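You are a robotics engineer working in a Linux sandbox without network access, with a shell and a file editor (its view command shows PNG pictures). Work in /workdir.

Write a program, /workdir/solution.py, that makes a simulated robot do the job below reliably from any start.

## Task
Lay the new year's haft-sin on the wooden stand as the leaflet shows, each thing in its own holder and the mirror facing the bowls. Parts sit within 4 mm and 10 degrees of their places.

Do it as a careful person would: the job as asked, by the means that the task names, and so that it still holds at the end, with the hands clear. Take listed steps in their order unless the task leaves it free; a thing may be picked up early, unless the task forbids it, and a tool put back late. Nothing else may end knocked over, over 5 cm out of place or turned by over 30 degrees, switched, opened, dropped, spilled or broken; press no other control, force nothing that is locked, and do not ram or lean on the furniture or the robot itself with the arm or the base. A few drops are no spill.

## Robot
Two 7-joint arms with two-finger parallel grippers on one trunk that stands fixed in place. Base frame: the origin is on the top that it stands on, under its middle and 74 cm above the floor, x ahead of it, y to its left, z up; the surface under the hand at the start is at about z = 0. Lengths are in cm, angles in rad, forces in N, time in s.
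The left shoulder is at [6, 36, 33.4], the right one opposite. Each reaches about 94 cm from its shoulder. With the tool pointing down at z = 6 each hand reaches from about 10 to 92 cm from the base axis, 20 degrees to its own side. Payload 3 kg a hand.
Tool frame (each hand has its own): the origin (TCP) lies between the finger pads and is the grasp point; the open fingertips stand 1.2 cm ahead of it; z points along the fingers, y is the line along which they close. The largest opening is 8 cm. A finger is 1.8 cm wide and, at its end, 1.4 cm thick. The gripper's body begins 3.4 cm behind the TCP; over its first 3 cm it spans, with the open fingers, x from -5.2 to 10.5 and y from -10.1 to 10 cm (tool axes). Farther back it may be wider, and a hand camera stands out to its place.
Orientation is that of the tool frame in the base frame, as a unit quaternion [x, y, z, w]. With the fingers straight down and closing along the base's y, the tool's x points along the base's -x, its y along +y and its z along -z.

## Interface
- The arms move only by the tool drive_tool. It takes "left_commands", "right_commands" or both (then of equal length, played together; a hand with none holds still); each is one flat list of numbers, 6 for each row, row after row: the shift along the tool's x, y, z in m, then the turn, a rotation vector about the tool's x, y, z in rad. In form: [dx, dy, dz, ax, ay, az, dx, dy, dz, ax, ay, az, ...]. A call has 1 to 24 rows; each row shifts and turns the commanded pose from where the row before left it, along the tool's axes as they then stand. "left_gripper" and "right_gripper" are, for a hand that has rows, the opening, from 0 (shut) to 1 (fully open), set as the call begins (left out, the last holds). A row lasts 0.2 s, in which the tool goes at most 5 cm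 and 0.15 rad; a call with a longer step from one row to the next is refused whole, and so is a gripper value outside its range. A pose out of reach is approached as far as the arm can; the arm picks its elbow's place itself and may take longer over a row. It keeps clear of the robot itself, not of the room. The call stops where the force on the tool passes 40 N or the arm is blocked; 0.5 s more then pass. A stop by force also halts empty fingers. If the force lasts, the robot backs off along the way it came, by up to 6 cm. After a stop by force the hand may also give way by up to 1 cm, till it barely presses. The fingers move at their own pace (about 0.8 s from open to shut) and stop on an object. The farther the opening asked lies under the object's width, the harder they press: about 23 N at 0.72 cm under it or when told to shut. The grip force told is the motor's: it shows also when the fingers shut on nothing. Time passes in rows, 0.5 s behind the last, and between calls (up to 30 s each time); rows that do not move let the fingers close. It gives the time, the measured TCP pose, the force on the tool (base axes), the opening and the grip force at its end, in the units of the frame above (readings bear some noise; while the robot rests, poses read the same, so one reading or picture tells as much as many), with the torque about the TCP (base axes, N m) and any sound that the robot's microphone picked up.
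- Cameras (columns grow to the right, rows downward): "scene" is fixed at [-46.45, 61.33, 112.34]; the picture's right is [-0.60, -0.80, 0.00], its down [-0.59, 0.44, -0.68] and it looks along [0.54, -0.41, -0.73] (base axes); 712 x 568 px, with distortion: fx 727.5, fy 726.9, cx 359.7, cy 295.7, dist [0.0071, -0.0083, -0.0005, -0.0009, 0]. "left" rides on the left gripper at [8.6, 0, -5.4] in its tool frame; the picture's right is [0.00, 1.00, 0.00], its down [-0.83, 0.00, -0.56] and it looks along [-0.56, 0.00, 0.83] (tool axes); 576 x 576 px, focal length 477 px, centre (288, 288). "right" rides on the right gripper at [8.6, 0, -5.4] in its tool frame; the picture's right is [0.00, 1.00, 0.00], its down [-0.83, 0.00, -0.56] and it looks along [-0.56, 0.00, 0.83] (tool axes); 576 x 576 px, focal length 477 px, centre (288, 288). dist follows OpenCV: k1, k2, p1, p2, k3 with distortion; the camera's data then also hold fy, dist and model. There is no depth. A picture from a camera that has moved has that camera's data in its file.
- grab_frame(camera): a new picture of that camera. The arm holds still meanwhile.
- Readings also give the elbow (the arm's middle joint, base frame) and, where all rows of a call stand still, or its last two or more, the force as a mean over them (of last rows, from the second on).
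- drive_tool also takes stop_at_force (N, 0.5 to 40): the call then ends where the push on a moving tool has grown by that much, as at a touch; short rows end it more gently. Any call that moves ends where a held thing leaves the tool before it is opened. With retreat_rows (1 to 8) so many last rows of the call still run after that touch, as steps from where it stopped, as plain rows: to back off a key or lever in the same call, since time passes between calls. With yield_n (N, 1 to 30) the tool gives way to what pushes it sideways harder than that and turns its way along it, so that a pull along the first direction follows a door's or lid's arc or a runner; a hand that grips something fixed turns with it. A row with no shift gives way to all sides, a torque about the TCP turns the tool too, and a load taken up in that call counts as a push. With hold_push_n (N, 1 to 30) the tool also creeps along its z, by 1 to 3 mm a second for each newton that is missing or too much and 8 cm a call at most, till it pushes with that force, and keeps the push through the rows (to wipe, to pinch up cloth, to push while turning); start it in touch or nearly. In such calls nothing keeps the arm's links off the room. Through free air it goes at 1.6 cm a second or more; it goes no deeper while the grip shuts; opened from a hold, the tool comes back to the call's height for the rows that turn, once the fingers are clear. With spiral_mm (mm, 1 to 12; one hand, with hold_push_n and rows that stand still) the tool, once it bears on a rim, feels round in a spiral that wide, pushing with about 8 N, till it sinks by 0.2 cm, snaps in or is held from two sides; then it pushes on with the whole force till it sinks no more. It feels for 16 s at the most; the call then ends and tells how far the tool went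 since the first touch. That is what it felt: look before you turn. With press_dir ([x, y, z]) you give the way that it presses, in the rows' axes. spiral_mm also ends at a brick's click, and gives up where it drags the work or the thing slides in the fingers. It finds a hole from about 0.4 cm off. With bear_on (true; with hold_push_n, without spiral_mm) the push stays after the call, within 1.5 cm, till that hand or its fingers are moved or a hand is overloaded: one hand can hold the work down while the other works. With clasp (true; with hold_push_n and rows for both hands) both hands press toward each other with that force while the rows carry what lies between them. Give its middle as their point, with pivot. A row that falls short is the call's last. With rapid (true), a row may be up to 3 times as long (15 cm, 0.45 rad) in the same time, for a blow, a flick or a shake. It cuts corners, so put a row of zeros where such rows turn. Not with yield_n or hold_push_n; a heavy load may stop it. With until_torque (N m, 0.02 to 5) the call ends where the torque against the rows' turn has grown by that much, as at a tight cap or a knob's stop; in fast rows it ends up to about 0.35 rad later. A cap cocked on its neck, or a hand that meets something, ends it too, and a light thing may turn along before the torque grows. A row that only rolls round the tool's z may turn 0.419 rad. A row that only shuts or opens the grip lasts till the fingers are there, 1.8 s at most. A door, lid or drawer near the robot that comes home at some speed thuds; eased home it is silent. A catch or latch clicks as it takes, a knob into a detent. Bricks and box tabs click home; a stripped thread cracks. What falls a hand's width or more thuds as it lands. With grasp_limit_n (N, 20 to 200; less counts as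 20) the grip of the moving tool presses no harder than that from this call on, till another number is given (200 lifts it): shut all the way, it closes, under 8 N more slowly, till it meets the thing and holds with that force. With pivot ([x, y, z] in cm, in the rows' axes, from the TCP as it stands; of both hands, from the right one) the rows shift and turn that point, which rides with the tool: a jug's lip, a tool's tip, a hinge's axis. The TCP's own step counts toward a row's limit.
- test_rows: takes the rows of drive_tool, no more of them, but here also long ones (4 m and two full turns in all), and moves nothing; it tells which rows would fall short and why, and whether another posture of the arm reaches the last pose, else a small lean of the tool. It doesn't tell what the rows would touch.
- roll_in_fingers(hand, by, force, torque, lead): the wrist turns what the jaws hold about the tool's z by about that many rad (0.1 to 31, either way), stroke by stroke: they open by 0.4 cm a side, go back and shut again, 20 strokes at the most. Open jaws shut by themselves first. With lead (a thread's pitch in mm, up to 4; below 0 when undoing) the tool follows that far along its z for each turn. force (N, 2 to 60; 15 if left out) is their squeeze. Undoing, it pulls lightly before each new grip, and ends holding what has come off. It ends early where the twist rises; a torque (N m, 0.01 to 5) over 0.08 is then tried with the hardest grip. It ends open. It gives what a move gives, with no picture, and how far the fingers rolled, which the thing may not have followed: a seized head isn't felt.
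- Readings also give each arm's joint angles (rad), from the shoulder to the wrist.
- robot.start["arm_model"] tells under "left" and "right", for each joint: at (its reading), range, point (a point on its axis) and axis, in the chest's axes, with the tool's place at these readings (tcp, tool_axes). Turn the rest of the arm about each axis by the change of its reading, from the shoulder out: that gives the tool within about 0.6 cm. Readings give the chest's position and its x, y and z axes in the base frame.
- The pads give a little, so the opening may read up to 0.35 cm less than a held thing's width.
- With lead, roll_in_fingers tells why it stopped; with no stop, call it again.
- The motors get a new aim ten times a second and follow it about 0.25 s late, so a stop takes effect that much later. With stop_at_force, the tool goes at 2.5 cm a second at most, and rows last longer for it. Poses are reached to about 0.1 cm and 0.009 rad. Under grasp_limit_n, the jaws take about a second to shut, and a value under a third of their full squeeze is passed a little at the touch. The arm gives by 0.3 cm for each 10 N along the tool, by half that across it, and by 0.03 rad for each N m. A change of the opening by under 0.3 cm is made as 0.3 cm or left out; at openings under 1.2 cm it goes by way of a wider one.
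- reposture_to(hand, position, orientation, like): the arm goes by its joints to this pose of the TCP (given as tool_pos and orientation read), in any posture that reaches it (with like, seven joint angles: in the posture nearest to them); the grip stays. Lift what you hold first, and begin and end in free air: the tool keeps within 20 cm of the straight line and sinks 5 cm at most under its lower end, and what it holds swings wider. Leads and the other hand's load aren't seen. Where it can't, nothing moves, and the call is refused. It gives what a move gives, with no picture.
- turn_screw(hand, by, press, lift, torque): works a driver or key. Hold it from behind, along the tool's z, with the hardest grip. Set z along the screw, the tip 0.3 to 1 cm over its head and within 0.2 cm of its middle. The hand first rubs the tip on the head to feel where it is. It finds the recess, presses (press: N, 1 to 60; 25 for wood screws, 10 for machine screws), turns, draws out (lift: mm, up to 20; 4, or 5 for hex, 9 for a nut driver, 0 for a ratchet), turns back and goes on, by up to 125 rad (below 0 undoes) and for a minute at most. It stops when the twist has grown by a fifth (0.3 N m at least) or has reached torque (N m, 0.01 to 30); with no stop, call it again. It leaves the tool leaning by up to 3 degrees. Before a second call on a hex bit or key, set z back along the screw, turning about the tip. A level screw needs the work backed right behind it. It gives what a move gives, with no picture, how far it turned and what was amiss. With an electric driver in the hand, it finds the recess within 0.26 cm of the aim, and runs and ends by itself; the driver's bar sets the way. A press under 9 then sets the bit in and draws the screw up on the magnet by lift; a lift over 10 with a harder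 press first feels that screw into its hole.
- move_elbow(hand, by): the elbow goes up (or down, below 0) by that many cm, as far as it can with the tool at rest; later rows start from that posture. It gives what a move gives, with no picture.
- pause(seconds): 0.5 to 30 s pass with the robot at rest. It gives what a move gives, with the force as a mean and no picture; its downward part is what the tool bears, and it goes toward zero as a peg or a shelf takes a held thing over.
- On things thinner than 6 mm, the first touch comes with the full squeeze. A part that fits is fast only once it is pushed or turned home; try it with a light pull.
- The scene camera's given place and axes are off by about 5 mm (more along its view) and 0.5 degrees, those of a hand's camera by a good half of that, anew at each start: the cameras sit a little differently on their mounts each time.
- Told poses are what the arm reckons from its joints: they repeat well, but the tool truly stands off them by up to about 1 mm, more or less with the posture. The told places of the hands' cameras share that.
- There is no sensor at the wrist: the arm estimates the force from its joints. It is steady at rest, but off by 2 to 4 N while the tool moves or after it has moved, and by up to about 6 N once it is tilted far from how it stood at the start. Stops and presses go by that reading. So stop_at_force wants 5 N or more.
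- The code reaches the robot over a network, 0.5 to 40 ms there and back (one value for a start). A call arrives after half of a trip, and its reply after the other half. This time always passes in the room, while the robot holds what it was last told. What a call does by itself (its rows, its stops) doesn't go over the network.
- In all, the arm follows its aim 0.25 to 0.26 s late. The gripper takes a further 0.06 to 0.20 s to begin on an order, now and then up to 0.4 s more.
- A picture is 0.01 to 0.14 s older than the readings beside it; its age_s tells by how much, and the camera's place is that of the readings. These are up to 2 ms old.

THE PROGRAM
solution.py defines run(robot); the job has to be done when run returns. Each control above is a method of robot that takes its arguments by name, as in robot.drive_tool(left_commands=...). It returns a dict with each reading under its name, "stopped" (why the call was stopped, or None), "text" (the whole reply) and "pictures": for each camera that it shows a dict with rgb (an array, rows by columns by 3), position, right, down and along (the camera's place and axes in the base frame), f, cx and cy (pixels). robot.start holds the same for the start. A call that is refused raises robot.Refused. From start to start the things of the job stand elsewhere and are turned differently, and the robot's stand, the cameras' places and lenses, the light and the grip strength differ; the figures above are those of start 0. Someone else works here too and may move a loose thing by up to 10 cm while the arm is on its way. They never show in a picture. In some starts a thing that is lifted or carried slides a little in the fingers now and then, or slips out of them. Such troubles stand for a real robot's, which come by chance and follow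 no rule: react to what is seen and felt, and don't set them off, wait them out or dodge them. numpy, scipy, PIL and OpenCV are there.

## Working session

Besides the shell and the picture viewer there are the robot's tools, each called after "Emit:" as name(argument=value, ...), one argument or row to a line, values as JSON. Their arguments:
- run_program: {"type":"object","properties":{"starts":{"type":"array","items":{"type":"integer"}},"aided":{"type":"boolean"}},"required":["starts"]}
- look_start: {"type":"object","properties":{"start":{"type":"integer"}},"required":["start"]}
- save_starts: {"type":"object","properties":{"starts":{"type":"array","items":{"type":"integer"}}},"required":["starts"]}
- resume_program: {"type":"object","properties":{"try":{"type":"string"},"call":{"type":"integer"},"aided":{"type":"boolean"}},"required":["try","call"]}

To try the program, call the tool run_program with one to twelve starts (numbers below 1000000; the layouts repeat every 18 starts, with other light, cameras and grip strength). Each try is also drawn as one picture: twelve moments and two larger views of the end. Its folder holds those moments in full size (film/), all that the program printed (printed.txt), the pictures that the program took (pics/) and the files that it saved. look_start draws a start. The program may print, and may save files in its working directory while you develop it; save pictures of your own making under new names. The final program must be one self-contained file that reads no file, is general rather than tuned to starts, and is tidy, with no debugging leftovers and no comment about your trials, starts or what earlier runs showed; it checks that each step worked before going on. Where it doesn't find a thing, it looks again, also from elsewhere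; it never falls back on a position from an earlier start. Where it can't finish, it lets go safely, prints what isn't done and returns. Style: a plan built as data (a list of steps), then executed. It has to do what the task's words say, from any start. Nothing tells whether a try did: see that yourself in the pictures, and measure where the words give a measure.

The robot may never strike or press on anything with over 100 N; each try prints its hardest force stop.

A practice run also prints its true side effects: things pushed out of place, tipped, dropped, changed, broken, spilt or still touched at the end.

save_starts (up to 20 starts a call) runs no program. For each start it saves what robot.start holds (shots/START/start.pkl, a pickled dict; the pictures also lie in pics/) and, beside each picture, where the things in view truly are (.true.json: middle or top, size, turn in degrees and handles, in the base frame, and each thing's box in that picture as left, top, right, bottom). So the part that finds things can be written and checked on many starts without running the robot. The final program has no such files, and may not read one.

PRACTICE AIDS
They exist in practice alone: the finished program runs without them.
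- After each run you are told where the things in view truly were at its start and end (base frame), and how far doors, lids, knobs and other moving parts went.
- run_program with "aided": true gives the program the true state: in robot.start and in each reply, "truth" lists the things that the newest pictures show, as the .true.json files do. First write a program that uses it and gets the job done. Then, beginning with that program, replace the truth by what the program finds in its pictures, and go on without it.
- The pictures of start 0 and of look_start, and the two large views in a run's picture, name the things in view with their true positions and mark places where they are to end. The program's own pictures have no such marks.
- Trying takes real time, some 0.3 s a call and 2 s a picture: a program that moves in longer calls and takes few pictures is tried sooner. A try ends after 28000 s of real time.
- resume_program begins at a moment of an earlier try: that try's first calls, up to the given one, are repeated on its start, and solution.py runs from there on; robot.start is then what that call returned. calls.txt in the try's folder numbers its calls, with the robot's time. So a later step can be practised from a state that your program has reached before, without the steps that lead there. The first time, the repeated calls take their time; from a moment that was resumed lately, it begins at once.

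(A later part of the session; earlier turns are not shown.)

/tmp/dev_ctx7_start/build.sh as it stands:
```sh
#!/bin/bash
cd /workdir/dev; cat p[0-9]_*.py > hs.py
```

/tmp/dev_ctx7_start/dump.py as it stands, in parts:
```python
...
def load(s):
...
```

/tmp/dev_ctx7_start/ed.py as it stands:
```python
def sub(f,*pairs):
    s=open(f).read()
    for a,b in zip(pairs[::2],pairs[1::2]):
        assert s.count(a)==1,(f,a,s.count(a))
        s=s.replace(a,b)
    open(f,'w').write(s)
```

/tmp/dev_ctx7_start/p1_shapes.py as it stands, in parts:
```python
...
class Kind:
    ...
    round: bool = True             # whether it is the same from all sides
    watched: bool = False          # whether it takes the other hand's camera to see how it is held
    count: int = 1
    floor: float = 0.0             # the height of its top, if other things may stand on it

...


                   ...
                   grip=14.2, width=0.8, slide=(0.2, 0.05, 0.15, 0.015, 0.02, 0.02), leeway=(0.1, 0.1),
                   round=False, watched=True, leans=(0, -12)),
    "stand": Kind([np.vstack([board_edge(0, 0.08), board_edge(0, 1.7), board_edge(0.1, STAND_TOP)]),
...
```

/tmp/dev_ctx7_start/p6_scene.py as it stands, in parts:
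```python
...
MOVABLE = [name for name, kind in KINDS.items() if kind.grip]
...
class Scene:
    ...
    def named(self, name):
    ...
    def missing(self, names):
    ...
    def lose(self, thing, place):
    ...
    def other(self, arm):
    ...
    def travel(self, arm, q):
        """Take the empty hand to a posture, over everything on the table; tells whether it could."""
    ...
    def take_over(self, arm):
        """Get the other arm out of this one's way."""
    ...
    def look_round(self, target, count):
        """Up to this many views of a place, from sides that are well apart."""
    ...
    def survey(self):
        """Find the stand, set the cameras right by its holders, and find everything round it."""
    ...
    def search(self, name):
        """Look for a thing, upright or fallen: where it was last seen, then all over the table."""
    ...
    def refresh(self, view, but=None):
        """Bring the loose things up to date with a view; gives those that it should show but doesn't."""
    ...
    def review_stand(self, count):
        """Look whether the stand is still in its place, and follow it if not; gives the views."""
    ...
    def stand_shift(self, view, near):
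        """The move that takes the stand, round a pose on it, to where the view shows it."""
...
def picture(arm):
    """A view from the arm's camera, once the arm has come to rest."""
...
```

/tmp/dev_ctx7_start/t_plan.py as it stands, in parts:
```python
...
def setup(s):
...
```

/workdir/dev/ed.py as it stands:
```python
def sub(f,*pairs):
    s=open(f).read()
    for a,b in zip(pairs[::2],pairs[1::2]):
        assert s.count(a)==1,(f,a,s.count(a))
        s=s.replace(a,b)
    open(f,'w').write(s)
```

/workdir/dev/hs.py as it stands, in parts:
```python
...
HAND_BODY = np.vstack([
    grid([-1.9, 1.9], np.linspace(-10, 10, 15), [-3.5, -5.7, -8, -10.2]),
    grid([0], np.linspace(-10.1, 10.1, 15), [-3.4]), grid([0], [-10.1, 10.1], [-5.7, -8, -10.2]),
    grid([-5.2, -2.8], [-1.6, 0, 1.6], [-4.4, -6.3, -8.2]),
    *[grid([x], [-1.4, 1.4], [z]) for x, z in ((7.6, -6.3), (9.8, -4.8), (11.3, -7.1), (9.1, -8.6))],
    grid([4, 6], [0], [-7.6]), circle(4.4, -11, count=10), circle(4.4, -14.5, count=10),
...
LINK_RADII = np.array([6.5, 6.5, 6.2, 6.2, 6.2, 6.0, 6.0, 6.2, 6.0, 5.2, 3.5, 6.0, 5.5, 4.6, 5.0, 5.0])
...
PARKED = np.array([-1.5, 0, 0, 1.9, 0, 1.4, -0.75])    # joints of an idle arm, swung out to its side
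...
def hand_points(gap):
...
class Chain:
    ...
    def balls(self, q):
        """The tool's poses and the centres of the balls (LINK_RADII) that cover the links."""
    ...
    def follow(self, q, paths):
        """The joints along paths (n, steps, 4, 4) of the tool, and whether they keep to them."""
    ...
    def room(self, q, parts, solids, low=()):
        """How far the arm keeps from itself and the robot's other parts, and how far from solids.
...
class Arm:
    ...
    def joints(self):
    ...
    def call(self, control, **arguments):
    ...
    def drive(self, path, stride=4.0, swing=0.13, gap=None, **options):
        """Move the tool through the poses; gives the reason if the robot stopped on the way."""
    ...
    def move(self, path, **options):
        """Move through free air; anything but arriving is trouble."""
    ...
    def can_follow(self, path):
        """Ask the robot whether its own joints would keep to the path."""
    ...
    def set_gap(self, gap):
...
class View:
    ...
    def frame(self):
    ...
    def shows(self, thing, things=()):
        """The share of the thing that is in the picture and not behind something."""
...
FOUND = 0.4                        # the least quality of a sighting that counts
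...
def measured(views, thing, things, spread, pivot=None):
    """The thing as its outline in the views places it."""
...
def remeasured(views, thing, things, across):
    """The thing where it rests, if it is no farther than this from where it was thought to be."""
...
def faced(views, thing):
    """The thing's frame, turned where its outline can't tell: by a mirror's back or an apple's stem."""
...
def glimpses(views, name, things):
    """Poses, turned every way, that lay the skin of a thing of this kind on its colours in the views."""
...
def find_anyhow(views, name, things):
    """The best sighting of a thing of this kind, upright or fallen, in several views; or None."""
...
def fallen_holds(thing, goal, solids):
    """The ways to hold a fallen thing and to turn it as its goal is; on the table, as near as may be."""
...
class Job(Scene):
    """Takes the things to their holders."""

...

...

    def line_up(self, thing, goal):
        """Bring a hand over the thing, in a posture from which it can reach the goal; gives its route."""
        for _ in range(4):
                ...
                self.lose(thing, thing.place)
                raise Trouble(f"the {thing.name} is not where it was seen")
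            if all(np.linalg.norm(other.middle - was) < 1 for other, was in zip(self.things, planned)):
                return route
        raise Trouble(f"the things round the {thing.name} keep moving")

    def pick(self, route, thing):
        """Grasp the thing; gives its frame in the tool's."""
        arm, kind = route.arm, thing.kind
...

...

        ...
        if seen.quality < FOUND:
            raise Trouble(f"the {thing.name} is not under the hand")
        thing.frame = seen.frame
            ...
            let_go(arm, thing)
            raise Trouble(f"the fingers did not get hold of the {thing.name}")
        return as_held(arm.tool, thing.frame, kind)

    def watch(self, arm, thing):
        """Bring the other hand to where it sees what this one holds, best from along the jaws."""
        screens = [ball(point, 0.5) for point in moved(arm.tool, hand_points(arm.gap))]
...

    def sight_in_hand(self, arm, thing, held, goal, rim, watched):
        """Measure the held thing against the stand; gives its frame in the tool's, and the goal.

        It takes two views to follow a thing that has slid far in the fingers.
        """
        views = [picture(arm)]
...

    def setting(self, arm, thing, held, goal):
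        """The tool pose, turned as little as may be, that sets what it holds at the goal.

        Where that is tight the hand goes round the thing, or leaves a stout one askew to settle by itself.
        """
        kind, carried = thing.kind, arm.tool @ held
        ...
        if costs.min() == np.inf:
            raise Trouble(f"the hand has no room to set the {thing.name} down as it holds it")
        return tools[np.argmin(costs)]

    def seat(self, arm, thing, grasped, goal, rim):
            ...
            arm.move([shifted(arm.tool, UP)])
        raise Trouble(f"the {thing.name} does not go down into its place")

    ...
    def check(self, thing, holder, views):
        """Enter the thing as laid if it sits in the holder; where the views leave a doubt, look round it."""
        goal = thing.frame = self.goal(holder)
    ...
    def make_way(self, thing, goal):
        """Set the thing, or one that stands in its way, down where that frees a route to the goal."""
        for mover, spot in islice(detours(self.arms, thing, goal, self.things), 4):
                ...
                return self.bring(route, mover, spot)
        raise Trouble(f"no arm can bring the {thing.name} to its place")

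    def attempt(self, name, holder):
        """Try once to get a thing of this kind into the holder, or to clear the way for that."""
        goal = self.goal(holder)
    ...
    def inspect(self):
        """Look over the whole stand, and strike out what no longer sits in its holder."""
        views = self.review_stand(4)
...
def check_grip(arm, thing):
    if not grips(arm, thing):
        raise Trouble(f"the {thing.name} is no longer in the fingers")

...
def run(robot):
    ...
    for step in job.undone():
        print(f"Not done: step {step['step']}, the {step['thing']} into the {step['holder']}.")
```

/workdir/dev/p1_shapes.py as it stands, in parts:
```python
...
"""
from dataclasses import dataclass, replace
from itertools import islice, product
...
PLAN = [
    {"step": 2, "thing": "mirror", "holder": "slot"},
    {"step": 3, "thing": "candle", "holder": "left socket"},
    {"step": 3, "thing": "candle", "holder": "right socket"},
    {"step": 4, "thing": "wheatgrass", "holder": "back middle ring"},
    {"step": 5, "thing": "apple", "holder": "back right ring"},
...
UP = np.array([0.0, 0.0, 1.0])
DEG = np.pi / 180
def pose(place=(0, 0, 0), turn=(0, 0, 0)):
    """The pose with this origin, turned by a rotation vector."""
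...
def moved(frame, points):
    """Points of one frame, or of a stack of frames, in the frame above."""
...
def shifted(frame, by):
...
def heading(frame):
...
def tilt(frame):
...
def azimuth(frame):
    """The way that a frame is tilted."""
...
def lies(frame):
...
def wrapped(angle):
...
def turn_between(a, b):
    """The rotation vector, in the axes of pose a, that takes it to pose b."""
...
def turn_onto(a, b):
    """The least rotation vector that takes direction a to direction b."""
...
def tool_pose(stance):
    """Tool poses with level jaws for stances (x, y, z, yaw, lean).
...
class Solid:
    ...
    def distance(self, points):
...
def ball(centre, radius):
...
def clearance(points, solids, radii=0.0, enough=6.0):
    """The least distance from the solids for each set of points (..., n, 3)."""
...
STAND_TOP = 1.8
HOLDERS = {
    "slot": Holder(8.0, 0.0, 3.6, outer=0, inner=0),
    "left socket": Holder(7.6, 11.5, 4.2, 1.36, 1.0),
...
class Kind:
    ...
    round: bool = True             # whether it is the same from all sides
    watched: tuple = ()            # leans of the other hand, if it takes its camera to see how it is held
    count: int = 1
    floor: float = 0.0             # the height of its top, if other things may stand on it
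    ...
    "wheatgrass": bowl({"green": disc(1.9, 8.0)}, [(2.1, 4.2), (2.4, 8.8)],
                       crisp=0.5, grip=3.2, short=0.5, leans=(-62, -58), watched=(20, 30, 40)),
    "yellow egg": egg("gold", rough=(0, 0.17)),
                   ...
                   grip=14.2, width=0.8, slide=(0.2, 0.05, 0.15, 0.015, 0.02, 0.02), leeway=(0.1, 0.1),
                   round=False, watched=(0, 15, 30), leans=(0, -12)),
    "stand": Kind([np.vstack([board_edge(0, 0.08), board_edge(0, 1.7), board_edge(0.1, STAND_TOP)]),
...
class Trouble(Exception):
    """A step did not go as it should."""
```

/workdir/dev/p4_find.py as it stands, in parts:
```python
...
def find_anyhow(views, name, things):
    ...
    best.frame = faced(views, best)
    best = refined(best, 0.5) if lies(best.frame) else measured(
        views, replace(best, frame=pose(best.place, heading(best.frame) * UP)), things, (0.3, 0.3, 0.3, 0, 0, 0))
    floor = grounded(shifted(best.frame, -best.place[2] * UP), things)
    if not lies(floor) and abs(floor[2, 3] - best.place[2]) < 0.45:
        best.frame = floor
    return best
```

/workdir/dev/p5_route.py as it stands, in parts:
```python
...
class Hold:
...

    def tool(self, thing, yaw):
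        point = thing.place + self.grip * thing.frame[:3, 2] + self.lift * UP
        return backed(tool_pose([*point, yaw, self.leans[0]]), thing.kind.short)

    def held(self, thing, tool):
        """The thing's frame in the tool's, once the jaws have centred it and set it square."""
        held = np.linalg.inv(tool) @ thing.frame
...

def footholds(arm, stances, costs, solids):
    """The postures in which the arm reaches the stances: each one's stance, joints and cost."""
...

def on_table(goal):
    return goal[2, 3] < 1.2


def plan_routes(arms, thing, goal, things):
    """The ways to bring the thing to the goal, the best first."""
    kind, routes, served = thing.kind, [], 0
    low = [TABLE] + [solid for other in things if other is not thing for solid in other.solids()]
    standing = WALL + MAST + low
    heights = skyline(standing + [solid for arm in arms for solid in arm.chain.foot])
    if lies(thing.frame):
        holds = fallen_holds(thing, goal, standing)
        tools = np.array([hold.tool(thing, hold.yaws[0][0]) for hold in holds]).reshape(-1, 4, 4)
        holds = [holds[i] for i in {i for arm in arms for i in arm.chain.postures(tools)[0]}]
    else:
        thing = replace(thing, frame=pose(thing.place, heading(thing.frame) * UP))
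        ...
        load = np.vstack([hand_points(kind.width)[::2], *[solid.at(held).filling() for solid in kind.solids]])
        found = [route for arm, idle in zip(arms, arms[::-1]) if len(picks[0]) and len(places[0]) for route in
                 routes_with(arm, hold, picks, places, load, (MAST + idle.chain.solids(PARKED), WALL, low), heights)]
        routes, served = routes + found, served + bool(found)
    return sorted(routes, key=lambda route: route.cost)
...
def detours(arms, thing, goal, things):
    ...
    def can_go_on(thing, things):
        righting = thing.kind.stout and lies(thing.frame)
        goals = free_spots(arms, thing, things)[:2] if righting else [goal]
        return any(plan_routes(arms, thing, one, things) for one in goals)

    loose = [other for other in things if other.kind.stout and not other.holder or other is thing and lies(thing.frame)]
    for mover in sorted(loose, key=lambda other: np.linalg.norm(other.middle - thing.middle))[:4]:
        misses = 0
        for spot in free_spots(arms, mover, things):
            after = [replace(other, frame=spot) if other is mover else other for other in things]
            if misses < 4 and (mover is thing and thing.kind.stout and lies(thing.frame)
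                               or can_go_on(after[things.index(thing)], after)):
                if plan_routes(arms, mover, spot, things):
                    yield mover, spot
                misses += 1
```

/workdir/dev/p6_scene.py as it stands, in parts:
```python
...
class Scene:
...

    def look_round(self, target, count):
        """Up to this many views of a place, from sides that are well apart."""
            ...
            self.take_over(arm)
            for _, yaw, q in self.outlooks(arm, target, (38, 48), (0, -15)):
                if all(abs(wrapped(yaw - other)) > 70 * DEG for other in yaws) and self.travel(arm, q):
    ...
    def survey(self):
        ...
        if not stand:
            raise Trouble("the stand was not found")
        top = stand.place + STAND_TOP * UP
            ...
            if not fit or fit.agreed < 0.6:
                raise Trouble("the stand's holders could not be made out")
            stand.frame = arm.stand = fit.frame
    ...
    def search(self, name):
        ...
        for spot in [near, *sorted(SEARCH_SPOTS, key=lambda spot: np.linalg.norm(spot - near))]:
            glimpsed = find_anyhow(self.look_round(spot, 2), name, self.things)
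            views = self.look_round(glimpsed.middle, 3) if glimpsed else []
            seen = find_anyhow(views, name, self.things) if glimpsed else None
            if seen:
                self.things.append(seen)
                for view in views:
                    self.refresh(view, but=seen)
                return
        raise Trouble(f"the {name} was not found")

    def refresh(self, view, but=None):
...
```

```bash
cd /workdir/dev; cp -r /workdir/dev/p?_*.py /tmp/ 2>/dev/null; cat > p7_job.py <<'EOF'
# ------------------------------------------------------------------------------ doing the job

HOVER = 2.5                        # of a foot over its holder, where both are measured
TOUCH = 6.0                        # N
SEAT_TRIES = [(0, 0), (0, 0), (0, 1), (0, -1), (1, 0), (-1, 0), (0, 2), (0, -2), (2, 0), (-2, 0)]
ATTEMPTS = 10                      # for each step of the plan
IN_PLACE = (0.3, 0.37)             # how far a laid thing may be off: at first, and once it was laid anew
UPRIGHT = 8 * DEG


class Job(Scene):
    """Takes the things to their holders."""

    def __init__(self, robot):
        super().__init__(robot)
        self.attempts, self.layings = Counter(), Counter()

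    def goal(self, holder):
        return self.named("stand").frame @ pose((HOLDERS[holder].x, HOLDERS[holder].y, STAND_TOP))

    def undone(self):
        return [step for step in PLAN if all(thing.holder != step["holder"] for thing in self.things)]

    def line_up(self, thing, goal):
        """Bring a hand over the thing, in a posture from which it can reach the goal; gives its route."""
        for _ in range(4):
            planned = [other.middle for other in self.things]
            for route in varied(plan_routes(self.arms, thing, goal, self.things)):
                self.take_over(route.arm)
                if self.travel(route.arm, route.joints) and route.arm.can_follow(route.path):
                    break
            else:
                return None
            if thing in self.refresh(picture(route.arm)):
                self.lose(thing, thing.middle)
                raise Trouble(f"the {thing.name} is not where it was seen")
            if all(np.linalg.norm(other.middle - was) < 1 for other, was in zip(self.things, planned)):
                return route
        raise Trouble(f"the things round the {thing.name} keep moving")

    def pick(self, route, thing):
        """Grasp the thing; gives its frame in the tool's."""
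        arm, hold, yaw = route.arm, route.hold, route.carry[0, 3]
        entry = backed(hold.tool(thing, yaw), ENTRY)
        arm.move([at_height(entry, TRAVEL_HEIGHT), entry], gap=hold.gap)
        seen = remeasured([picture(arm)], thing, self.things, 0.4)
        if seen.quality < FOUND:
            self.lose(thing, thing.middle)
            raise Trouble(f"the {thing.name} is not under the hand")
        thing.frame, thing.holder = seen.frame, None
        grasp = hold.tool(thing, yaw)
        arm.move([backed(grasp, ENTRY - 1)])
        if not arm.drive([grasp], stop_at_force=10):
            arm.set_gap(0)
        if not grips(arm, thing):
            self.lose(thing, thing.middle)
            let_go(arm, hold)
            raise Trouble(f"the fingers did not get hold of the {thing.name}")
        return hold.held(thing, arm.tool)

    def watch(self, arm, thing):
        """Bring the other hand to where it sees what this one holds, best from along the jaws."""
        screens = [ball(point, 0.5) for point in moved(arm.tool, hand_points(arm.gap))]
        screens += [ball(*one) for one in zip(arm.chain.balls(arm.joints[None])[1][0], LINK_RADII)]
        jaws = np.arctan2(arm.tool[1, 1], arm.tool[0, 1])
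        outlooks = self.outlooks(self.other(arm), thing.place + 2 * UP, (30, 38, 46), thing.kind.watcher, screens)
        outlooks.sort(key=lambda outlook: outlook[0] + 8 * np.sin(outlook[1] - jaws) ** 4)
        return any(self.travel(self.other(arm), q) for _, _, q in outlooks[:5])

    def sight_in_hand(self, arm, thing, held, goal, watched):
        """Measure the held thing against the stand; gives its frame in the tool's, and the goal.

        It takes two views to follow a thing that has slid far in the fingers.
        """
        views = [picture(arm)]
        tool = views[0].tool
        thing.frame = tool @ held
        shift = self.stand_shift(views[0], goal)
        if watched:
            views.append(picture(self.other(arm)))
            views[1].screens += [*views[0].screens, moved(tool, HAND_BODY)]
            views[1].told = shift @ np.linalg.inv(self.stand_shift(views[1], goal)) @ views[1].told
        jaws = pose(tool[:3, 3], np.arctan2(-tool[0, 1], tool[1, 1]) * UP)
        fits = [measured(views, thing, self.things, size * np.array(thing.kind.slide), jaws)
                for size in ((1, 4) if watched else (1,))]
        thing.frame = fits[-1].frame if fits[-1].agreed > fits[0].agreed + 0.04 else fits[0].frame
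        return np.linalg.inv(tool) @ thing.frame, shift @ goal

    def setting(self, route, thing, held, goal):
        """The tool pose, turned as little as may be, that sets what it holds at the goal.

        Where that is tight the hand goes round the thing, or leaves a stout one askew to settle by itself.
        """
        arm, kind, carried = route.arm, thing.kind, route.arm.tool @ held
        turn = turn_onto(carried[:3, 2], goal[:3, 2]) if kind.round else carried[:3, :3] @ turn_between(carried, goal)
        ways = [(yaw, share) for yaw in (np.arange(-24, 25, 4) * DEG if kind.round else [0])
                for share in ((1, 0.5, 0) if kind.stout else [1])]
        tools = np.array([pose(turn=yaw * UP) @ pose(turn=share * turn) @ arm.tool for yaw, share in ways])
        tools = shifted(tools, goal[:3, 3] - (tools @ held)[:, :3, 3])
        solids = [TABLE] + [solid for other in self.things if other is not thing for solid in other.solids()]
        postures, reached = arm.chain.follow(np.tile(arm.joints, (len(tools), 1)), tools[:, None])
        links = arm.chain.room(postures[:, 0], [], WALL, solids)[1]
        costs = (squeeze(hand_room(tools, route.hold.gap, solids), 0, 0.8) + squeeze(links, 0, 2) + 9 * ~reached
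                 + [4 * abs(yaw) + 25 * (1 - share) * np.linalg.norm(turn) for yaw, share in ways])
        if costs.min() == np.inf:
            raise Trouble(f"the hand has no room to set the {thing.name} down as it holds it")
        return tools[np.argmin(costs)]

    def seat(self, route, thing, grasped, holder):
        """Lower the thing into the holder, and feel that it stands on the bottom.

        A squat thing that catches on the rim a second time is left to slide in by itself.
        """
        arm, kind, rim = route.arm, thing.kind, HOLDERS[holder].top - STAND_TOP
        held, seen, watched = grasped, self.goal(holder), False
        for tried, aside in enumerate(SEAT_TRIES):
            arm.move([shifted(self.setting(route, thing, held, seen), (rim + HOVER) * UP)], stride=2.0)
            thing.frame = arm.tool @ held
            watched = watched or ((kind.watched or tried) and self.watch(arm, thing))
            check_grip(arm, thing)
            held, seen = self.sight_in_hand(arm, thing, grasped, self.goal(holder), watched)
            aim = shifted(seen, (*np.multiply(aside, kind.leeway), 0))
            arm.move([shifted(self.setting(route, thing, held, aim), (rim + HOVER - 0.5) * UP)], stride=0.8)
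            seated = shifted(arm.tool, aim[:3, 3] - (arm.tool @ held)[:3, 3])
            touched = arm.drive([shifted(seated, (rim + 0.5) * UP), shifted(seated, -UP)],
                                stride=(0.45, 0.2), stop_at_force=TOUCH)
            check_grip(arm, thing)
            thing.frame = arm.tool @ held
            enough = rim + 0.4 if kind.squat and tried else np.clip(0.55 * rim, 0.45, 0.8)
            if touched and thing.place[2] - seen[2, 3] < enough:
                return
            arm.move([shifted(arm.tool, UP)])
        raise Trouble(f"the {thing.name} does not go down into its place")

    def bring(self, route, thing, holder=None):
        """Take the thing into the holder, or else to the table; after trouble put it back, if it is still held."""
        arm, way = route.arm, tool_pose(route.carry)
        held = self.pick(route, thing)
        grasp, origin = arm.tool, thing.frame
        try:
            arm.move([at_height(grasp, way[0, 2, 3])], stride=1.5)
            check_grip(arm, thing)
            arm.move(way, stride=3.0, swing=0.1)
            check_grip(arm, thing)
            if holder:
                self.seat(route, thing, held, holder)
            else:
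                set_down(arm, [], route.release)
                check_grip(arm, thing)
                thing.frame = route.release @ held
        except Trouble:
            arm.call("pause", seconds=1)
            self.take_over(arm)
            if grips(arm, thing):
                nearest = np.argmin(np.linalg.norm(way[:, :2, 3] - arm.tool[:2, 3], axis=1))
                set_down(arm, [at_height(arm.tool, way[nearest, 2, 3]), *way[nearest::-1]], grasp)
                thing.frame = origin
                let_go(arm, route.hold)
            else:
                self.lose(thing, arm.tool[:3, 3])
            raise
        self.take_over(arm)
        if lies(origin) and not holder:
            self.lose(thing, thing.middle)
        let_go(arm, route.hold)

    def sits(self, thing, holder, views, spread):
        """Whether the views, each set right by the stand, show the thing in the holder."""
        if not views:
            return False
        goal = self.goal(holder)
        for view in views:
            view.told = np.linalg.inv(self.stand_shift(view, goal)) @ view.told
        seen = measured(views, thing, self.things, spread, pose(thing.middle))
        thing.frame, thing.quality = faced(views, seen), seen.quality
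        off = np.linalg.norm(thing.middle - replace(thing, frame=goal).middle)
        return (thing.quality > FOUND and off < IN_PLACE[self.layings[holder] > 1]
                and np.linalg.norm(turn_between(goal, thing.frame)) < UPRIGHT)

    def check(self, thing, holder, views):
        """Enter the thing as laid if it sits in the holder; where the views leave a doubt, look round it."""
        thing.frame = self.goal(holder)
        laid = (self.sits(thing, holder, views, (0.3, 0.3, 0, 0.03, 0.03, 0)) and thing.quality > 0.8
                or self.sits(thing, holder, self.look_round(thing.middle, 3), (0.6, 0.6, 0.5, 0.12, 0.12, 0)))
        thing.holder = holder if laid else None
        if not laid and thing.quality < 0.8:
            self.lose(thing, thing.middle)

    def make_way(self, thing, goal):
        """Set the thing, or one that stands in its way, down where that frees a route to the goal."""
        for mover, spot in islice(detours(self.arms, thing, goal, self.things), 4):
            route = self.line_up(mover, spot)
            if route:
                return self.bring(route, mover)
        raise DeadEnd(f"no arm can bring the {thing.name} to its place")

    def attempt(self, name, holder):
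        """Try once to get a thing of this kind into the holder, or to clear the way for that."""
        self.find_lost()
        goal = self.goal(holder)
        thing = min((thing for thing in self.things if thing.name == name and not thing.holder),
                    key=lambda thing: np.linalg.norm(thing.place - goal[:3, 3]) - 1e3 * lies(thing.frame))
        if np.linalg.norm(thing.place - goal[:3, 3]) < IN_PLACE[1] and tilt(thing.frame) < UPRIGHT:
            seen = replace(thing)
            self.check(thing, holder, [])
            if thing.holder:
                return
            if thing not in self.things:
                self.things.append(thing := seen)
        route = None if toppled(thing) else self.line_up(thing, goal)
        if not route:
            return self.make_way(thing, goal)
        self.bring(route, thing, holder)
        self.layings[holder] += 1
        self.check(thing, holder, [picture(route.arm)])

    def inspect(self):
        """Look over the whole stand, and strike out what no longer sits in its holder."""
        views = self.review_stand(4)
        self.find_lost()
        for thing in [thing for thing in self.things if thing.holder]:
            self.check(thing, thing.holder, [view for view in views if view.shows(thing, self.things) > 0.5])

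    def execute(self):
        """Work through the plan, always at the first step that isn't done; inspect after trouble and at the end."""
        while self.undone():
            step = self.undone()[0]
            self.attempts[step["holder"]] += 1
            if self.attempts[step["holder"]] > ATTEMPTS:
                raise DeadEnd(f"the {step['thing']} does not come to sit in the {step['holder']}")
            try:
                self.attempt(step["thing"], step["holder"])
            except Trouble:
                self.inspect()
            else:
                if not self.undone():
                    self.inspect()


def grips(arm, thing):
    return 0.6 * thing.kind.width < arm.gap < thing.kind.width + 0.4


def check_grip(arm, thing):
    if not grips(arm, thing):
        raise Trouble(f"the {thing.name} is no longer in the fingers")


def set_down(arm, way, tool):
    """Take the hand along a way to just over a pose, and lower it till what it holds touches."""
    arm.drive([*way, shifted(tool, 3 * UP)], stride=2.0, swing=0.1)
    arm.drive([at_height(arm.tool, tool[2, 3] - 1)], stride=0.2, stop_at_force=TOUCH)


def let_go(arm, hold):
    arm.set_gap(hold.gap)
    arm.move([backed(arm.tool, ENTRY)], stride=1.0)


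def run(robot):
    job = Job(robot)
    try:
        job.survey()
        job.execute()
    except (Trouble, DeadEnd) as reason:
        print(f"Stopped: {reason}.")
    for arm in job.arms:
        job.travel(arm, PARKED)
    for step in job.undone():
        print(f"Not done: step {step['step']}, the {step['thing']} into the {step['holder']}.")
EOF
python - <<'EOF'
from ed import sub
sub('p1_shapes.py',
'from dataclasses import','from collections import Counter\nfrom dataclasses import',
'''    watched: tuple = ()            # leans of the other hand, if it takes its camera to see how it is held
''','''    watched: bool = False          # whether it takes the other hand's camera to see how it is held
    watcher: tuple = (0, 15, 30)   # the leans of that hand
''',
'watched=(20, 30, 40))','watched=True, watcher=(20, 30, 40))',
'watched=(0, 15, 30), leans','watched=True, leans',
'''    """A step did not go as it should."""
''','''    """A step did not go as it should; it is worth another attempt."""


class DeadEnd(Exception):
    """The job can't be finished."""

''')
sub('p5_route.py',
'''    def tool(self, thing, yaw):
        point =''','''    def tool(self, thing, yaw):
        """The tool's pose at the thing, with the jaws square to a mirror or a fallen candle."""
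        if not thing.kind.stout and (lies(thing.frame) or not thing.kind.round):
            square = azimuth(thing.frame) if thing.kind.round else heading(thing.frame) + np.pi / 2
            yaw += wrapped(2 * (square - yaw)) / 2
        point =''',
'''def on_table(goal):
    return goal[2, 3] < 1.2
''','''def on_table(goal):
    return goal[2, 3] < 1.2


def toppled(thing):
    """Whether a stout thing lies so far over that it has to be stood on the table first."""
    return thing.kind.stout and tilt(thing.frame) > 35 * DEG
''',
'''    standing = WALL + MAST + low
''','''    standing = WALL + MAST + low
    if clearance(moved(goal, kind.hull), [solid for other in things if other.kind.grip and other is not thing
                                          for solid in other.solids()]) < 0:
        return []
''',
'''        righting = thing.kind.stout and lies(thing.frame)
        goals = free_spots(arms, thing, things)[:2] if righting else [goal]
''','''        goals = free_spots(arms, thing, things)[:2] if toppled(thing) else [goal]
''',
'''    loose = [other for other in things if other.kind.stout and not other.holder or other is thing and lies(thing.frame)]
    for mover in sorted(loose, key=lambda other: np.linalg.norm(other.middle - thing.middle))[:4]:
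        misses = 0
        for spot in free_spots(arms, mover, things):
            after = [replace(other, frame=spot) if other is mover else other for other in things]
            if misses < 4 and (mover is thing and thing.kind.stout and lies(thing.frame)
                               or can_go_on(after[things.index(thing)], after)):
                if plan_routes(arms, mover, spot, things):
                    yield mover, spot
                misses += 1
''','''    def remoteness(other):
        apart = min(np.linalg.norm(other.middle - place) for place in (thing.middle, goal[:3, 3]))
        return apart + 15 * bool(other.holder)

    movers = [other for other in things if other.kind.stout or other.kind.grip and lies(other.frame)]
    for mover in sorted(movers, key=remoteness)[:5]:
        without = [other for other in things if other is not mover]
        if mover is not thing and not can_go_on(thing, without):
            continue
        for spot in free_spots(arms, mover, things):
            after = replace(mover, frame=spot)
            if (mover is thing and lies(thing.frame) and thing.kind.stout
                    or can_go_on(after if mover is thing else thing, [*without, after])):
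                if plan_routes(arms, mover, spot, things):
                    yield mover, spot
''')
sub('p6_scene.py',
'''    def look_round(self, target, count):''','''    def look_round(self, target, count, distances=(38, 48)):''',
'self.outlooks(arm, target, (38, 48), (0, -15))','self.outlooks(arm, target, distances, (0, -15))',
'raise Trouble("the stand was not found")','raise DeadEnd("the stand was not found")',
'''raise Trouble("the stand's holders''','''raise DeadEnd("the stand's holders''',
'''            glimpsed = find_anyhow(self.look_round(spot, 2), name, self.things)
            views = self.look_round(glimpsed.middle, 3) if glimpsed else []
            seen = find_anyhow(views, name, self.things) if glimpsed else None
            if seen:
                self.things.append(seen)
                for view in views:
                    self.refresh(view, but=seen)
                return
        raise Trouble(f"the {name} was not found")
''','''            for glimpsed in glimpses(self.look_round(spot, 2), name, self.things)[:1]:
                views = self.look_round(glimpsed.middle, 3, (30, 38, 48))
                seen = find_anyhow(views, name, self.things)
                if seen:
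                    self.things.append(seen)
                    for view in views:
                        self.refresh(view, but=seen)
                    return
        raise DeadEnd(f"the {name} was not found")

    def find_lost(self):
        while self.missing(MOVABLE):
            self.search(self.missing(MOVABLE)[0])
''')
EOF
./build.sh; export OMP_NUM_THREADS=1 OPENBLAS_NUM_THREADS=1; python -c "import hs"; python t_plan.py 0 3 5; free -m; nproc
```

```text
0 26s mir l0 h20 c4 | can l0 h14 c5 | can l0 h17 c4 | whe l-58 h21 c7 | app l-48 h15 c11 | gar l0 h17 c7 | yel l0 h9 c5 | blu r-12 h17 c7 | sam l-24 h9 c8 | sum l-36 h11 c11 | vin r-24 h9 c5 | ole l-12 h16 c6 | coi l36 h12 c30
3 34s mir l0 h20 c4 | can l0 h14 c5 | can l0 h15 c3 | whe l-58 h21 c7 | app l-60 h19 c15 | gar r0 h17 c8 | yel r0 h10 c3 | blu l-36 h13 c9 | sam r-24 h20 c15 | sum l-36 h12 c12 | vin r-12 h9 c5 | ole l-36 h14 c11 | coi r-24 h12 c10
5 26s mir r0 h20 c4 | can r0 h14 c3 | can l0 h14 c3 | whe l-58 h9 c8 | app l-24 h15 c8 | gar r-36 h16 c7 | yel l-12 h18 c7 | blu r-12 h19 c6 | sam r0 h12 c3 | sum l-36 h11 c8 | vin r-48 h9 c12 | ole r-24 h9 c8 | coi r-36 h12 c12
               total        used        free      shared  buff/cache   available
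Mem:            3984         396        3482          13         332        3588
Swap:              0           0           0
1
```

```bash
cd /workdir/dev; python - <<'EOF'
from ed import sub
sub('p7_job.py',
'''        """Enter the thing as laid if it sits in the holder; where the views leave a doubt, look round it."""
''','''        """Whether the thing sits in the holder; where the views leave a doubt, look round it."""
''',
'''        if not laid and thing.quality < 0.8:
            self.lose(thing, thing.middle)
''','''        return laid
''',
'''            seen = replace(thing)
            self.check(thing, holder, [])
            if thing.holder:
                return
            if thing not in self.things:
                self.things.append(thing := seen)
''','''            found = thing.frame
            if self.check(thing, holder, []):
                return
            thing.frame = found
''',
'''        self.check(thing, holder, [picture(route.arm)])
''','''        if not self.check(thing, holder, [picture(route.arm)]):
            self.lose(thing, goal[:3, 3])
''',
'''            self.check(thing, thing.holder, [view for view in views if view.shows(thing, self.things) > 0.5])
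''','''            if not self.check(thing, thing.holder, [view for view in views if view.shows(thing, self.things) > 0.5]):
                self.lose(thing, thing.middle)
''')
sub('p4_find.py',
'''    best = refined(best, 0.5) if lies(best.frame) else measured(
        views, replace(best, frame=pose(best.place, heading(best.frame) * UP)), things, (0.3, 0.3, 0.3, 0, 0, 0))
    floor = grounded(shifted(best.frame, -best.place[2] * UP), things)
''','''    best = refined(best, 0.5)
    if not lies(best.frame):
        upright = replace(best, frame=pose(best.place, heading(best.frame) * UP))
        upright = measured(views, upright, things, (0.3, 0.3, 0.3, 0, 0, 0))
        best = upright if upright.agreed > best.agreed - 0.1 else best
    floor = grounded(shifted(best.frame, -best.place[2] * UP), things)
''')
EOF
./build.sh; export OMP_NUM_THREADS=1 OPENBLAS_NUM_THREADS=1; cat mk_fallen.py; cat > t_fplan.py <<'EOF'
from t_plan import *
from multiprocessing import Pool
C=pickle.load(open('fallen.pkl','rb')); F=pickle.load(open('fallen_fit.pkl','rb'))
def go(i):
    c=C[i]; arms,_=setup(0); things=[Thing(n,f,1,h) for n,f,h in c['views'][0]['things']]
    if i not in F or c['name']=='mirror': return
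    th=Thing(c['name'],F[i]); things.append(th); stand=[t for t in things if t.name=='stand'][0]
    st=[s for s in PLAN if s['thing']==th.name and not any(t.holder==s['holder'] for t in things)][0]; h=HOLDERS[st['holder']]; goal=stand.frame@pose((h.x,h.y,STAND_TOP))
    t0=time.time(); head=f"{i} {th.name} {th.middle} tilt {tilt(th.frame)/DEG:.0f} az {azimuth(th.frame)/DEG:.0f}"
    rs=[] if toppled(th) else plan_routes(arms,th,goal,things); what='direct'
    if not rs:
        d=next(detours(arms,th,goal,things),None)
        if d: what=f'{"self" if d[0] is th else d[0].name}>{d[1][:2,3]}'; rs=plan_routes(arms,d[0],d[1],things)
    if rs: r=rs[0]; print(head,what,r.arm.side,'leans',np.array(r.hold.leans)/DEG,'grip',r.hold.grip,'lift %.1f cost %.1f'%(r.hold.lift,r.cost),'%.0fs'%(time.time()-t0),flush=True)
    else: print(head,'FAIL ****','%.0fs'%(time.time()-t0),flush=True)
if __name__=='__main__':
    with Pool(2) as p: p.map(go,[int(a) for a in sys.argv[1:]] or range(len(C)),1)
EOF
timeout 560 python t_fplan.py
```

```text
import pickle,glob,sys,os
C=pickle.load(open('fallen.pkl','rb')) if os.path.exists('fallen.pkl') else []
for run in sys.argv[1:]:
  for f in sorted(glob.glob(f'/workdir/runs/{run}_*/views.pkl')):
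    L=pickle.load(open(f,'rb')); last=None
    for i,v in enumerate(L):
        if 'fallen' in v:
            if v['fallen'] is not last and (last is None or v['fallen'][1]!=last[1]): C.append(dict(run=f.split('/')[3],name=v['fallen'][0],truth=v['fallen'][1],views=[],first=i))
            last=v['fallen']; C[-1]['views'].append(v)
pickle.dump(C,open('fallen.pkl','wb')); print(len(C))
1 apple [39.41 18.64  2.74] tilt 6 az 158 direct left leans [0. 0.] grip 2.8 lift 0.0 cost 3.5 1s
2 garlic [31.69 -6.86  4.3 ] tilt 136 az 147 self>[60.  0.] left leans [-51.  36.] grip 2.3 lift 0.0 cost 26.2 16s
4 blue egg [57.12  4.83  1.93] tilt 98 az 24 self>[57. -6.] right leans [ 14. -56.] grip 2.4 lift 0.0 cost 18.7 11s
5 sumac [  8.91 -11.97   2.18] tilt 158 az -8 self>[54. -9.] left leans [-36.  36.] grip 2.3 lift 0.7 cost 36.9 12s
6 oleaster [42.51 29.87  2.49] tilt 1 az -15 direct left leans [0. 0.] grip 3.4 lift 0.0 cost 3.4 1s
7 candle [48.41 14.57  7.07] tilt 19 az -158 direct right leans [ -1.   -19.77] grip 7.5 lift 0.0 cost 3.0 3s
8 candle [44.89 34.64  1.  ] tilt 90 az -166 direct right leans [ 19.   -71.13] grip 6 lift 0.7 cost 11.4 8s
3 yellow egg [ 31.28 -36.21   1.93] tilt 100 az -129 self>[60.  0.] left leans [ -1. -56.] grip 2.4 lift 0.0 cost 28.7 50s
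10 yellow egg [ 48.29 -20.79   2.9 ] tilt 2 az -163 direct left leans [0. 0.] grip 2.6 lift 0.0 cost 2.9 1s
11 blue egg [20.39  1.31  2.18] tilt 121 az 170 self>[ 12. -12.] left leans [ -1. -56.] grip 2.4 lift 0.0 cost 27.8 12s
12 samanu [29.71 11.08  4.04] tilt 59 az 58 garlic>[ 12. -12.] left leans [24. 24.] grip 3.4 lift 0.0 cost 14.1 57s
9 apple [12.37 19.41  2.74] tilt 71 az 47 FAIL **** 313s
14 vinegar [ 35.04 -27.12   1.76] tilt 176 az 155 self>[ 12. -12.] left leans [ 24. -56.] grip 2.3 lift 0.7 cost 35.5 44s
15 oleaster [10.29 -2.87  2.39] tilt 154 az 92 FAIL **** 70s
17 candle [34.63 28.73  1.01] tilt 90 az -166 FAIL **** 0s
18 wheatgrass [36.32  8.58  4.62] tilt 90 az -70 self>[15.  0.] right leans [ 24. -56.] grip 2.9 lift 0.2 cost 14.5 11s
```

```bash
cd /workdir/dev; pgrep -af "t_fplan" ; ls -t /tmp/bash_jobs.*/ | head -3; python - <<'EOF'
import pickle,numpy as np
C=pickle.load(open('fallen.pkl','rb'))
for i,c in enumerate(C): print(i,c['run'],c['name'],c['truth']['centre'],c['truth']['tilt'])
EOF
```

```text
8fc943ec2020
0 023_start10 mirror [52.4, 22.0, 5.3] 87
1 023_start10 apple [39.2, 18.6, 2.6] 0
2 023_start10 garlic [31.7, -7.0, 4.3] 135
3 023_start10 yellow egg [31.2, -36.3, 1.9] 99
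4 023_start10 blue egg [57.1, 4.8, 1.9] 99
5 023_start10 sumac [8.9, -12.1, 2.3] 157
6 023_start10 oleaster [42.5, 29.8, 2.4] 0
7 023_start12 candle [48.4, 14.6, 7.2] 19
8 023_start12 candle [44.8, 34.6, 0.9] 90
9 023_start12 apple [12.4, 19.4, 2.6] 68
10 023_start12 yellow egg [48.3, -20.9, 2.7] 0
11 023_start12 blue egg [20.4, 1.2, 2.1] 120
12 023_start12 samanu [29.6, 11.0, 4.0] 60
13 023_start12 sumac [12.6, 17.0, 2.4] 60
14 023_start12 vinegar [35.1, -27.2, 1.8] 180
15 023_start12 oleaster [10.2, -2.8, 2.4] 152
16 023_start14 mirror [47.0, 9.6, 5.2] 90
17 023_start14 candle [34.7, 28.7, 0.9] 90
18 023_start14 wheatgrass [36.3, 8.5, 4.6] 90
19 023_start14 apple [50.4, 10.3, 2.6] 180
20 023_start14 blue egg [34.3, 14.0, 4.5] 20
21 023_start14 sumac [10.8, 16.7, 2.3] 180
22 023_start14 vinegar [30.8, -21.5, 1.8] 180
23 023_start14 oleaster [25.5, -2.9, 4.9] 0
24 023_start16 apple [32.3, 11.7, 4.4] 85
25 023_start16 garlic [42.9, -47.2, 2.9] 0
26 023_start16 yellow egg [49.5, -38.7, 1.9] 99
27 023_start16 blue egg [32.1, -4.3, 4.5] 0
28 023_start16 vinegar [27.4, -17.5, 4.3] 0
29 023_start16 oleaster [18.9, 5.7, 2.4] 60
30 023_start16 coins [17.5, -13.5, 2.0] 0
31 023_start17 mirror [62.6, 11.5, 0.4] 90
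32 023_start17 wheatgrass [17.9, -3.2, 2.8] 93
33 023_start17 apple [37.3, 35.4, 2.6] 0
34 023_start17 garlic [16.0, -23.4, 2.9] 0
35 023_start17 samanu [29.1, 16.9, 2.0] 0
36 023_start17 oleaster [42.1, 17.5, 2.4] 60
```

```bash
cd /workdir/dev; export OMP_NUM_THREADS=1 OPENBLAS_NUM_THREADS=1; cat > t_fwhy.py <<'EOF'
from t_plan import *
C=pickle.load(open('fallen.pkl','rb')); F=pickle.load(open('fallen_fit.pkl','rb'))
for i in map(int,sys.argv[1:]):
    c=C[i]; arms,_=setup(0); things=[Thing(n,f,1,h) for n,f,h in c['views'][0]['things']]
    th=Thing(c['name'],F[i]); things.append(th)
    print(i,th.name,th.middle,tilt(th.frame)/DEG,azimuth(th.frame)/DEG,'near',[(t.name,t.place,t.holder) for t in things if t is not th and min(s.distance(th.middle) for s in t.solids())<9])
    standing=WALL+MAST+[TABLE]+[s for o in things if o is not th for s in o.solids()]
    goal=free_spots(arms,th,things)[0]; t0=time.time()
    holds=fallen_holds(th,goal,standing); print(' holds',len(holds),'%.1fs'%(time.time()-t0),sorted({(round(wrapped(h.yaws[0][0])/DEG),round(h.leans[0]/DEG)) for h in holds}))
    if not holds: continue
    tools=np.array([h.tool(th,h.yaws[0][0]) for h in holds])
    for arm,idle in zip(arms,arms[::-1]):
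        t0=time.time(); idx,q=arm.chain.postures(tools); own,world=arm.chain.room(q,MAST+idle.chain.solids(PARKED),WALL,standing) if len(q) else (np.zeros(0),)*2
        ok=(own>-1)&(world>LINK_ROOM)
        print(' ',arm.side,'reach',len(set(idx)),'ok',len(set(idx[ok])),'%.1fs'%(time.time()-t0),sorted({(round(wrapped(holds[k].yaws[0][0])/DEG),round(holds[k].leans[0]/DEG)) for k in idx[ok]})[:30])
EOF
timeout 300 python t_fwhy.py 9 15 17 3
```

```text
9 apple [12.37 19.41  2.74] 70.91479183387754 46.642549872694396 near [('oleaster', array([9.87, 7.97, 0.  ]), None)]
 holds 126 0.9s [(-145, -51), (-145, -46), (-145, -41), (-145, -36), (-145, -31), (-145, -26), (-145, -21), (-145, -16), (-145, -11), (-145, -6), (-145, -1), (-145, 4), (-145, 9), (-145, 14), (-145, 19), (-145, 24), (-145, 29), (-145, 34), (-145, 39), (-145, 44), (-133, -56), (-133, -51), (-133, -46), (-133, -41), (-133, -36), (-133, -31), (-133, -26), (-133, -21), (-133, -16), (-133, -11), (-133, -6), (-133, -1), (-133, 4), (-133, 9), (-133, 14), (-133, 19), (-133, 24), (-133, 29), (-133, 34), (-133, 39), (-133, 44), (-121, -51), (-121, -46), (-121, -41), (-121, -36), (-121, -31), (-121, -26), (-121, -21), (-121, -16), (-121, -11), (-121, -6), (-121, -1), (-121, 4), (-121, 9), (-121, 14), (-121, 19), (-121, 24), (-121, 29), (-121, 34), (-121, 39), (-121, 44), (35, -66), (35, -61), (35, -56), (35, -51), (35, -46), (35, -41), (35, -36), (35, -31), (35, -26), (35, -21), (35, -16), (35, -11), (35, -6), (35, -1), (35, 4), (35, 9), (35, 14), (35, 19), (35, 24), (35, 29), (35, 34), (35, 39), (35, 44), (47, -66), (47, -61), (47, -56), (47, -51), (47, -46), (47, -41), (47, -36), (47, -31), (47, -26), (47, -21), (47, -16), (47, -11), (47, -6), (47, -1), (47, 4), (47, 9), (47, 14), (47, 19), (47, 24), (47, 29), (47,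 34), (47, 39), (47, 44), (59, -66), (59, -61), (59, -56), (59, -51), (59, -46), (59, -41), (59, -36), (59, -31), (59, -26), (59, -21), (59, -16), (59, -11), (59, -6), (59, -1), (59, 4), (59, 9), (59, 14), (59, 19), (59, 24)]
  left reach 110 ok 3 0.1s [(-121, -36), (-121, -31), (-121, -11)]
  right reach 126 ok 5 0.1s [(-121, -36), (-121, -31), (-121, -26), (-121, -21), (-121, -16)]
15 oleaster [10.29 -2.87  2.39] 153.68488605264014 92.16589162880712 near [('blue egg', array([20.4 ,  1.2 , -0.61]), None)]
 holds 0 4.3s []
17 candle [34.63 28.73  1.01] 90.2594973298945 -166.00661542365972 near [('stand', array([33.16,  5.1 ,  0.  ]), None), ('rack', array([42.74, 42.11,  0.  ]), None), ('oleaster', array([32.83, 31.34,  0.  ]), None)]
 holds 20 2.9s [(-166, -11), (-166, -6), (-166, -1), (-166, 4), (-166, 9), (-166, 14), (-166, 19), (-166, 24), (-166, 29), (14, -31), (14, -26), (14, -21), (14, -16), (14, -11), (14, -6), (14, -1), (14, 4), (14, 9), (14, 14), (14, 19)]
  left reach 20 ok 20 0.0s [(-166, -11), (-166, -6), (-166, -1), (-166, 4), (-166, 9), (-166, 14), (-166, 19), (-166, 24), (-166, 29), (14, -31), (14, -26), (14, -21), (14, -16), (14, -11), (14, -6), (14, -1), (14, 4), (14, 9), (14, 14), (14, 19)]
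  right reach 18 ok 18 0.0s [(-166, -11), (-166, -6), (-166, -1), (-166, 4), (-166, 9), (-166, 14), (-166, 19), (-166, 24), (14, -26), (14, -21), (14, -16), (14, -11), (14, -6), (14, -1), (14, 4), (14, 9), (14, 14), (14, 19)]
3 yellow egg [ 31.28 -36.21   1.93] 99.5915129034594 -128.51707768455478 near [('stand', array([33.24, -9.99,  0.  ]), None), ('egg rest', array([ 43.08, -41.49,   0.  ]), None)]
 holds 107 1.5s [(-141, -61), (-141, -56), (-141, -51), (-141, -46), (-141, -41), (-141, -36), (-141, -31), (-141, -26), (-141, -21), (-141, -16), (-141, -11), (-141, -6), (-141, -1), (-141, 4), (-141, 9), (-141, 14), (-141, 19), (-141, 24), (-141, 29), (-129, -61), (-129, -56), (-129, -51), (-129, -46), (-129, -41), (-129, -36), (-129, -31), (-129, -26), (-129, -21), (-129, -16), (-129, -11), (-129, -6), (-129, -1), (-129, 4), (-129, 9), (-129, 14), (-129, 19), (-117, -61), (-117, -56), (-117, -51), (-117, -46), (-117, -41), (-117, -36), (-117, -31), (-117, -26), (-117, -21), (-117, -16), (-117, -11), (-117, -6), (-117, -1), (-117, 4), (-117, 9), (-117, 14), (-117, 19), (39, -46), (39, -41), (39, -36), (39, -31), (39, -26), (39, -21), (39, -16), (39, -11), (39, -6), (39, -1), (39, 4), (39, 9), (39, 14), (39, 19), (39, 24), (39, 29), (39, 34), (39, 39), (51, -46), (51, -41), (51, -36), (51, -31), (51, -26), (51, -21), (51, -16), (51, -11), (51, -6), (51, -1), (51, 4), (51, 9), (51, 14), (51, 19), (51, 24), (51, 29), (51, 34), (51, 39), (63, -46), (63, -41), (63, -36), (63, -31), (63, -26), (63, -21), (63, -16), (63, -11), (63, -6), (63, -1), (63, 4), (63, 9), (63, 14), (63, 19), (63, 24), (63, 29), (63, 34), (63, 39)]
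  left reach 66 ok 48 0.1s [(-141, -16), (-141, -11), (-141, -6), (-141, -1), (-141, 4), (-141, 9), (-141, 14), (-141, 19), (-141, 24), (-141, 29), (-129, -11), (-129, -6), (-129, -1), (-129, 4), (-129, 9), (-129, 14), (-129, 19), (-117, -11), (-117, -6), (-117, -1), (-117, 4), (-117, 9), (-117, 14), (-117, 19), (39, -46), (39, -41), (39, -36), (39, -31), (39, -26), (39, -21)]
  right reach 107 ok 107 0.1s [(-141, -61), (-141, -56), (-141, -51), (-141, -46), (-141, -41), (-141, -36), (-141, -31), (-141, -26), (-141, -21), (-141, -16), (-141, -11), (-141, -6), (-141, -1), (-141, 4), (-141, 9), (-141, 14), (-141, 19), (-141, 24), (-141, 29), (-129, -61), (-129, -56), (-129, -51), (-129, -46), (-129, -41), (-129, -36), (-129, -31), (-129, -26), (-129, -21), (-129, -16), (-129, -11)]
```

```bash
cd /workdir/dev; export OMP_NUM_THREADS=1 OPENBLAS_NUM_THREADS=1; python - <<'EOF'
from t_plan import *
C=pickle.load(open('fallen.pkl','rb'))
for n,f,h in C[17]['views'][0]['things']: print(n,f[:3,3],h)
print([ (t['name'],t['centre']) for t in C[17]['views'][0]['truth']])
EOF
```

```text
stand [33.16  5.1   0.  ] None
leaflet [ 55.01 -19.98   0.  ] None
rack [42.74 42.11  0.  ] None
egg rest [ 43.24 -26.66   0.  ] None
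sumac [14.33 13.81  0.  ] None
samanu [54.02 43.2   0.  ] None
coins [ 13.96 -22.88   0.  ] None
oleaster [32.83 31.34  0.  ] None
vinegar [ 30.37 -23.86   0.  ] None
wheatgrass [21.54 39.3   0.  ] None
blue egg [48.91 -3.25  0.  ] None
apple [55.52 17.44  0.  ] None
candle [40.73 16.86  1.8 ] left socket
garlic [ 17.44 -10.52   0.  ] None
yellow egg [ 49.74 -28.49   0.  ] None
mirror [47.   9.6 -3.1] junk
[('sumac bowl', [14.3, 13.8, 2.3]), ('samanu bowl', [54.0, 43.1, 2.0]), ('coin bowl', [14.4, -22.7, 2.0]), ('oleaster bowl', [32.9, 31.4, 2.4]), ('vinegar bowl', [30.2, -23.6, 1.8]), ('garlic bowl', [17.4, -10.4, 2.9]), ('wheatgrass bowl', [21.7, 39.2, 4.4]), ('small apple', [55.4, 17.4, 2.6]), ('brass mirror', [47.0, 9.6, 5.2]), ('red taper candle', [34.7, 28.7, 0.9]), ('blue wooden egg', [48.8, -3.3, 2.7]), ('red taper candle', [40.8, 16.4, 7.3]), ('yellow wooden egg', [50.0, -28.3, 2.7]), ('candle holder', [42.8, 41.9, 1.4]), ('wooden stand', [33.2, 5.0, 2.1])]
```

```bash
cd /workdir/dev; export OMP_NUM_THREADS=1 OPENBLAS_NUM_THREADS=1; python - <<'EOF'
from t_plan import *
C=pickle.load(open('fallen.pkl','rb')); F=pickle.load(open('fallen_fit.pkl','rb'))
c=C[17]; arms,_=setup(0); things=[Thing(n,f,1,h) for n,f,h in c['views'][0]['things']]
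th=Thing('candle',F[17]); things.append(th); goal=things[0].frame@pose((7.6,-11.5,1.8))
for o in things:
    if o.kind.grip and o is not th: print(o.name,clearance(moved(goal,th.kind.hull),o.solids()))
t0=time.time(); print(len(plan_routes(arms,th,goal,things)),time.time()-t0)
EOF
```

```text
sumac 6.0
samanu 6.0
coins 6.0
oleaster 6.0
vinegar 6.0
wheatgrass 6.0
blue egg 5.66242703307103
apple 6.0
candle 6.0
garlic 6.0
yellow egg 6.0
mirror 6.0
0 3.9693353176116943
```

```bash
cd /workdir/dev; export OMP_NUM_THREADS=1 OPENBLAS_NUM_THREADS=1; sed -i 's/time\.time()/time.process_time()/g' t_fplan.py; python - <<'EOF'
from ed import sub
sub('p5_route.py',
'''        holds = [holds[i] for i in {i for arm in arms for i in arm.chain.postures(tools)[0]}]
''','''        holds = [holds[i] for i in {i for arm in arms for i in within_reach(arm, tools, solids[arm])}]
''',
'''    heights = skyline(standing + [solid for arm in arms for solid in arm.chain.foot])
''','''    heights = skyline(standing + [solid for arm in arms for solid in arm.chain.foot])
    solids = {arm: (MAST + idle.chain.solids(PARKED), WALL, low) for arm, idle in zip(arms, arms[::-1])}
''',
'''        found = [route for arm, idle in zip(arms, arms[::-1]) if len(picks[0]) and len(places[0]) for route in
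                 routes_with(arm, hold, picks, places, load, (MAST + idle.chain.solids(PARKED), WALL, low), heights)]
''','''        found = [route for arm in arms if len(picks[0]) and len(places[0])
                 for route in routes_with(arm, hold, picks, places, load, solids[arm], heights)]
''',
'''def footholds(''','''def within_reach(arm, tools, solids):
    """Which of these grasps the arm has room to come down to."""
    index, q = arm.chain.postures(tools)
    rising, rises = arm.chain.follow(q, way_out(tools[index]))
    return index[rises & np.isfinite(crowding(*arm.chain.room(rising, *solids))).all(1)]


def footholds(''')
EOF
./build.sh; python - <<'EOF'
from t_plan import *
arms,things=setup(0)
print(within_reach(arms[0],np.zeros((0,4,4)),(MAST,WALL,[TABLE])))
print(within_reach(arms[0],pose((300,0,0))[None],(MAST,WALL,[TABLE])))
EOF
```

```text
[]
[]
```

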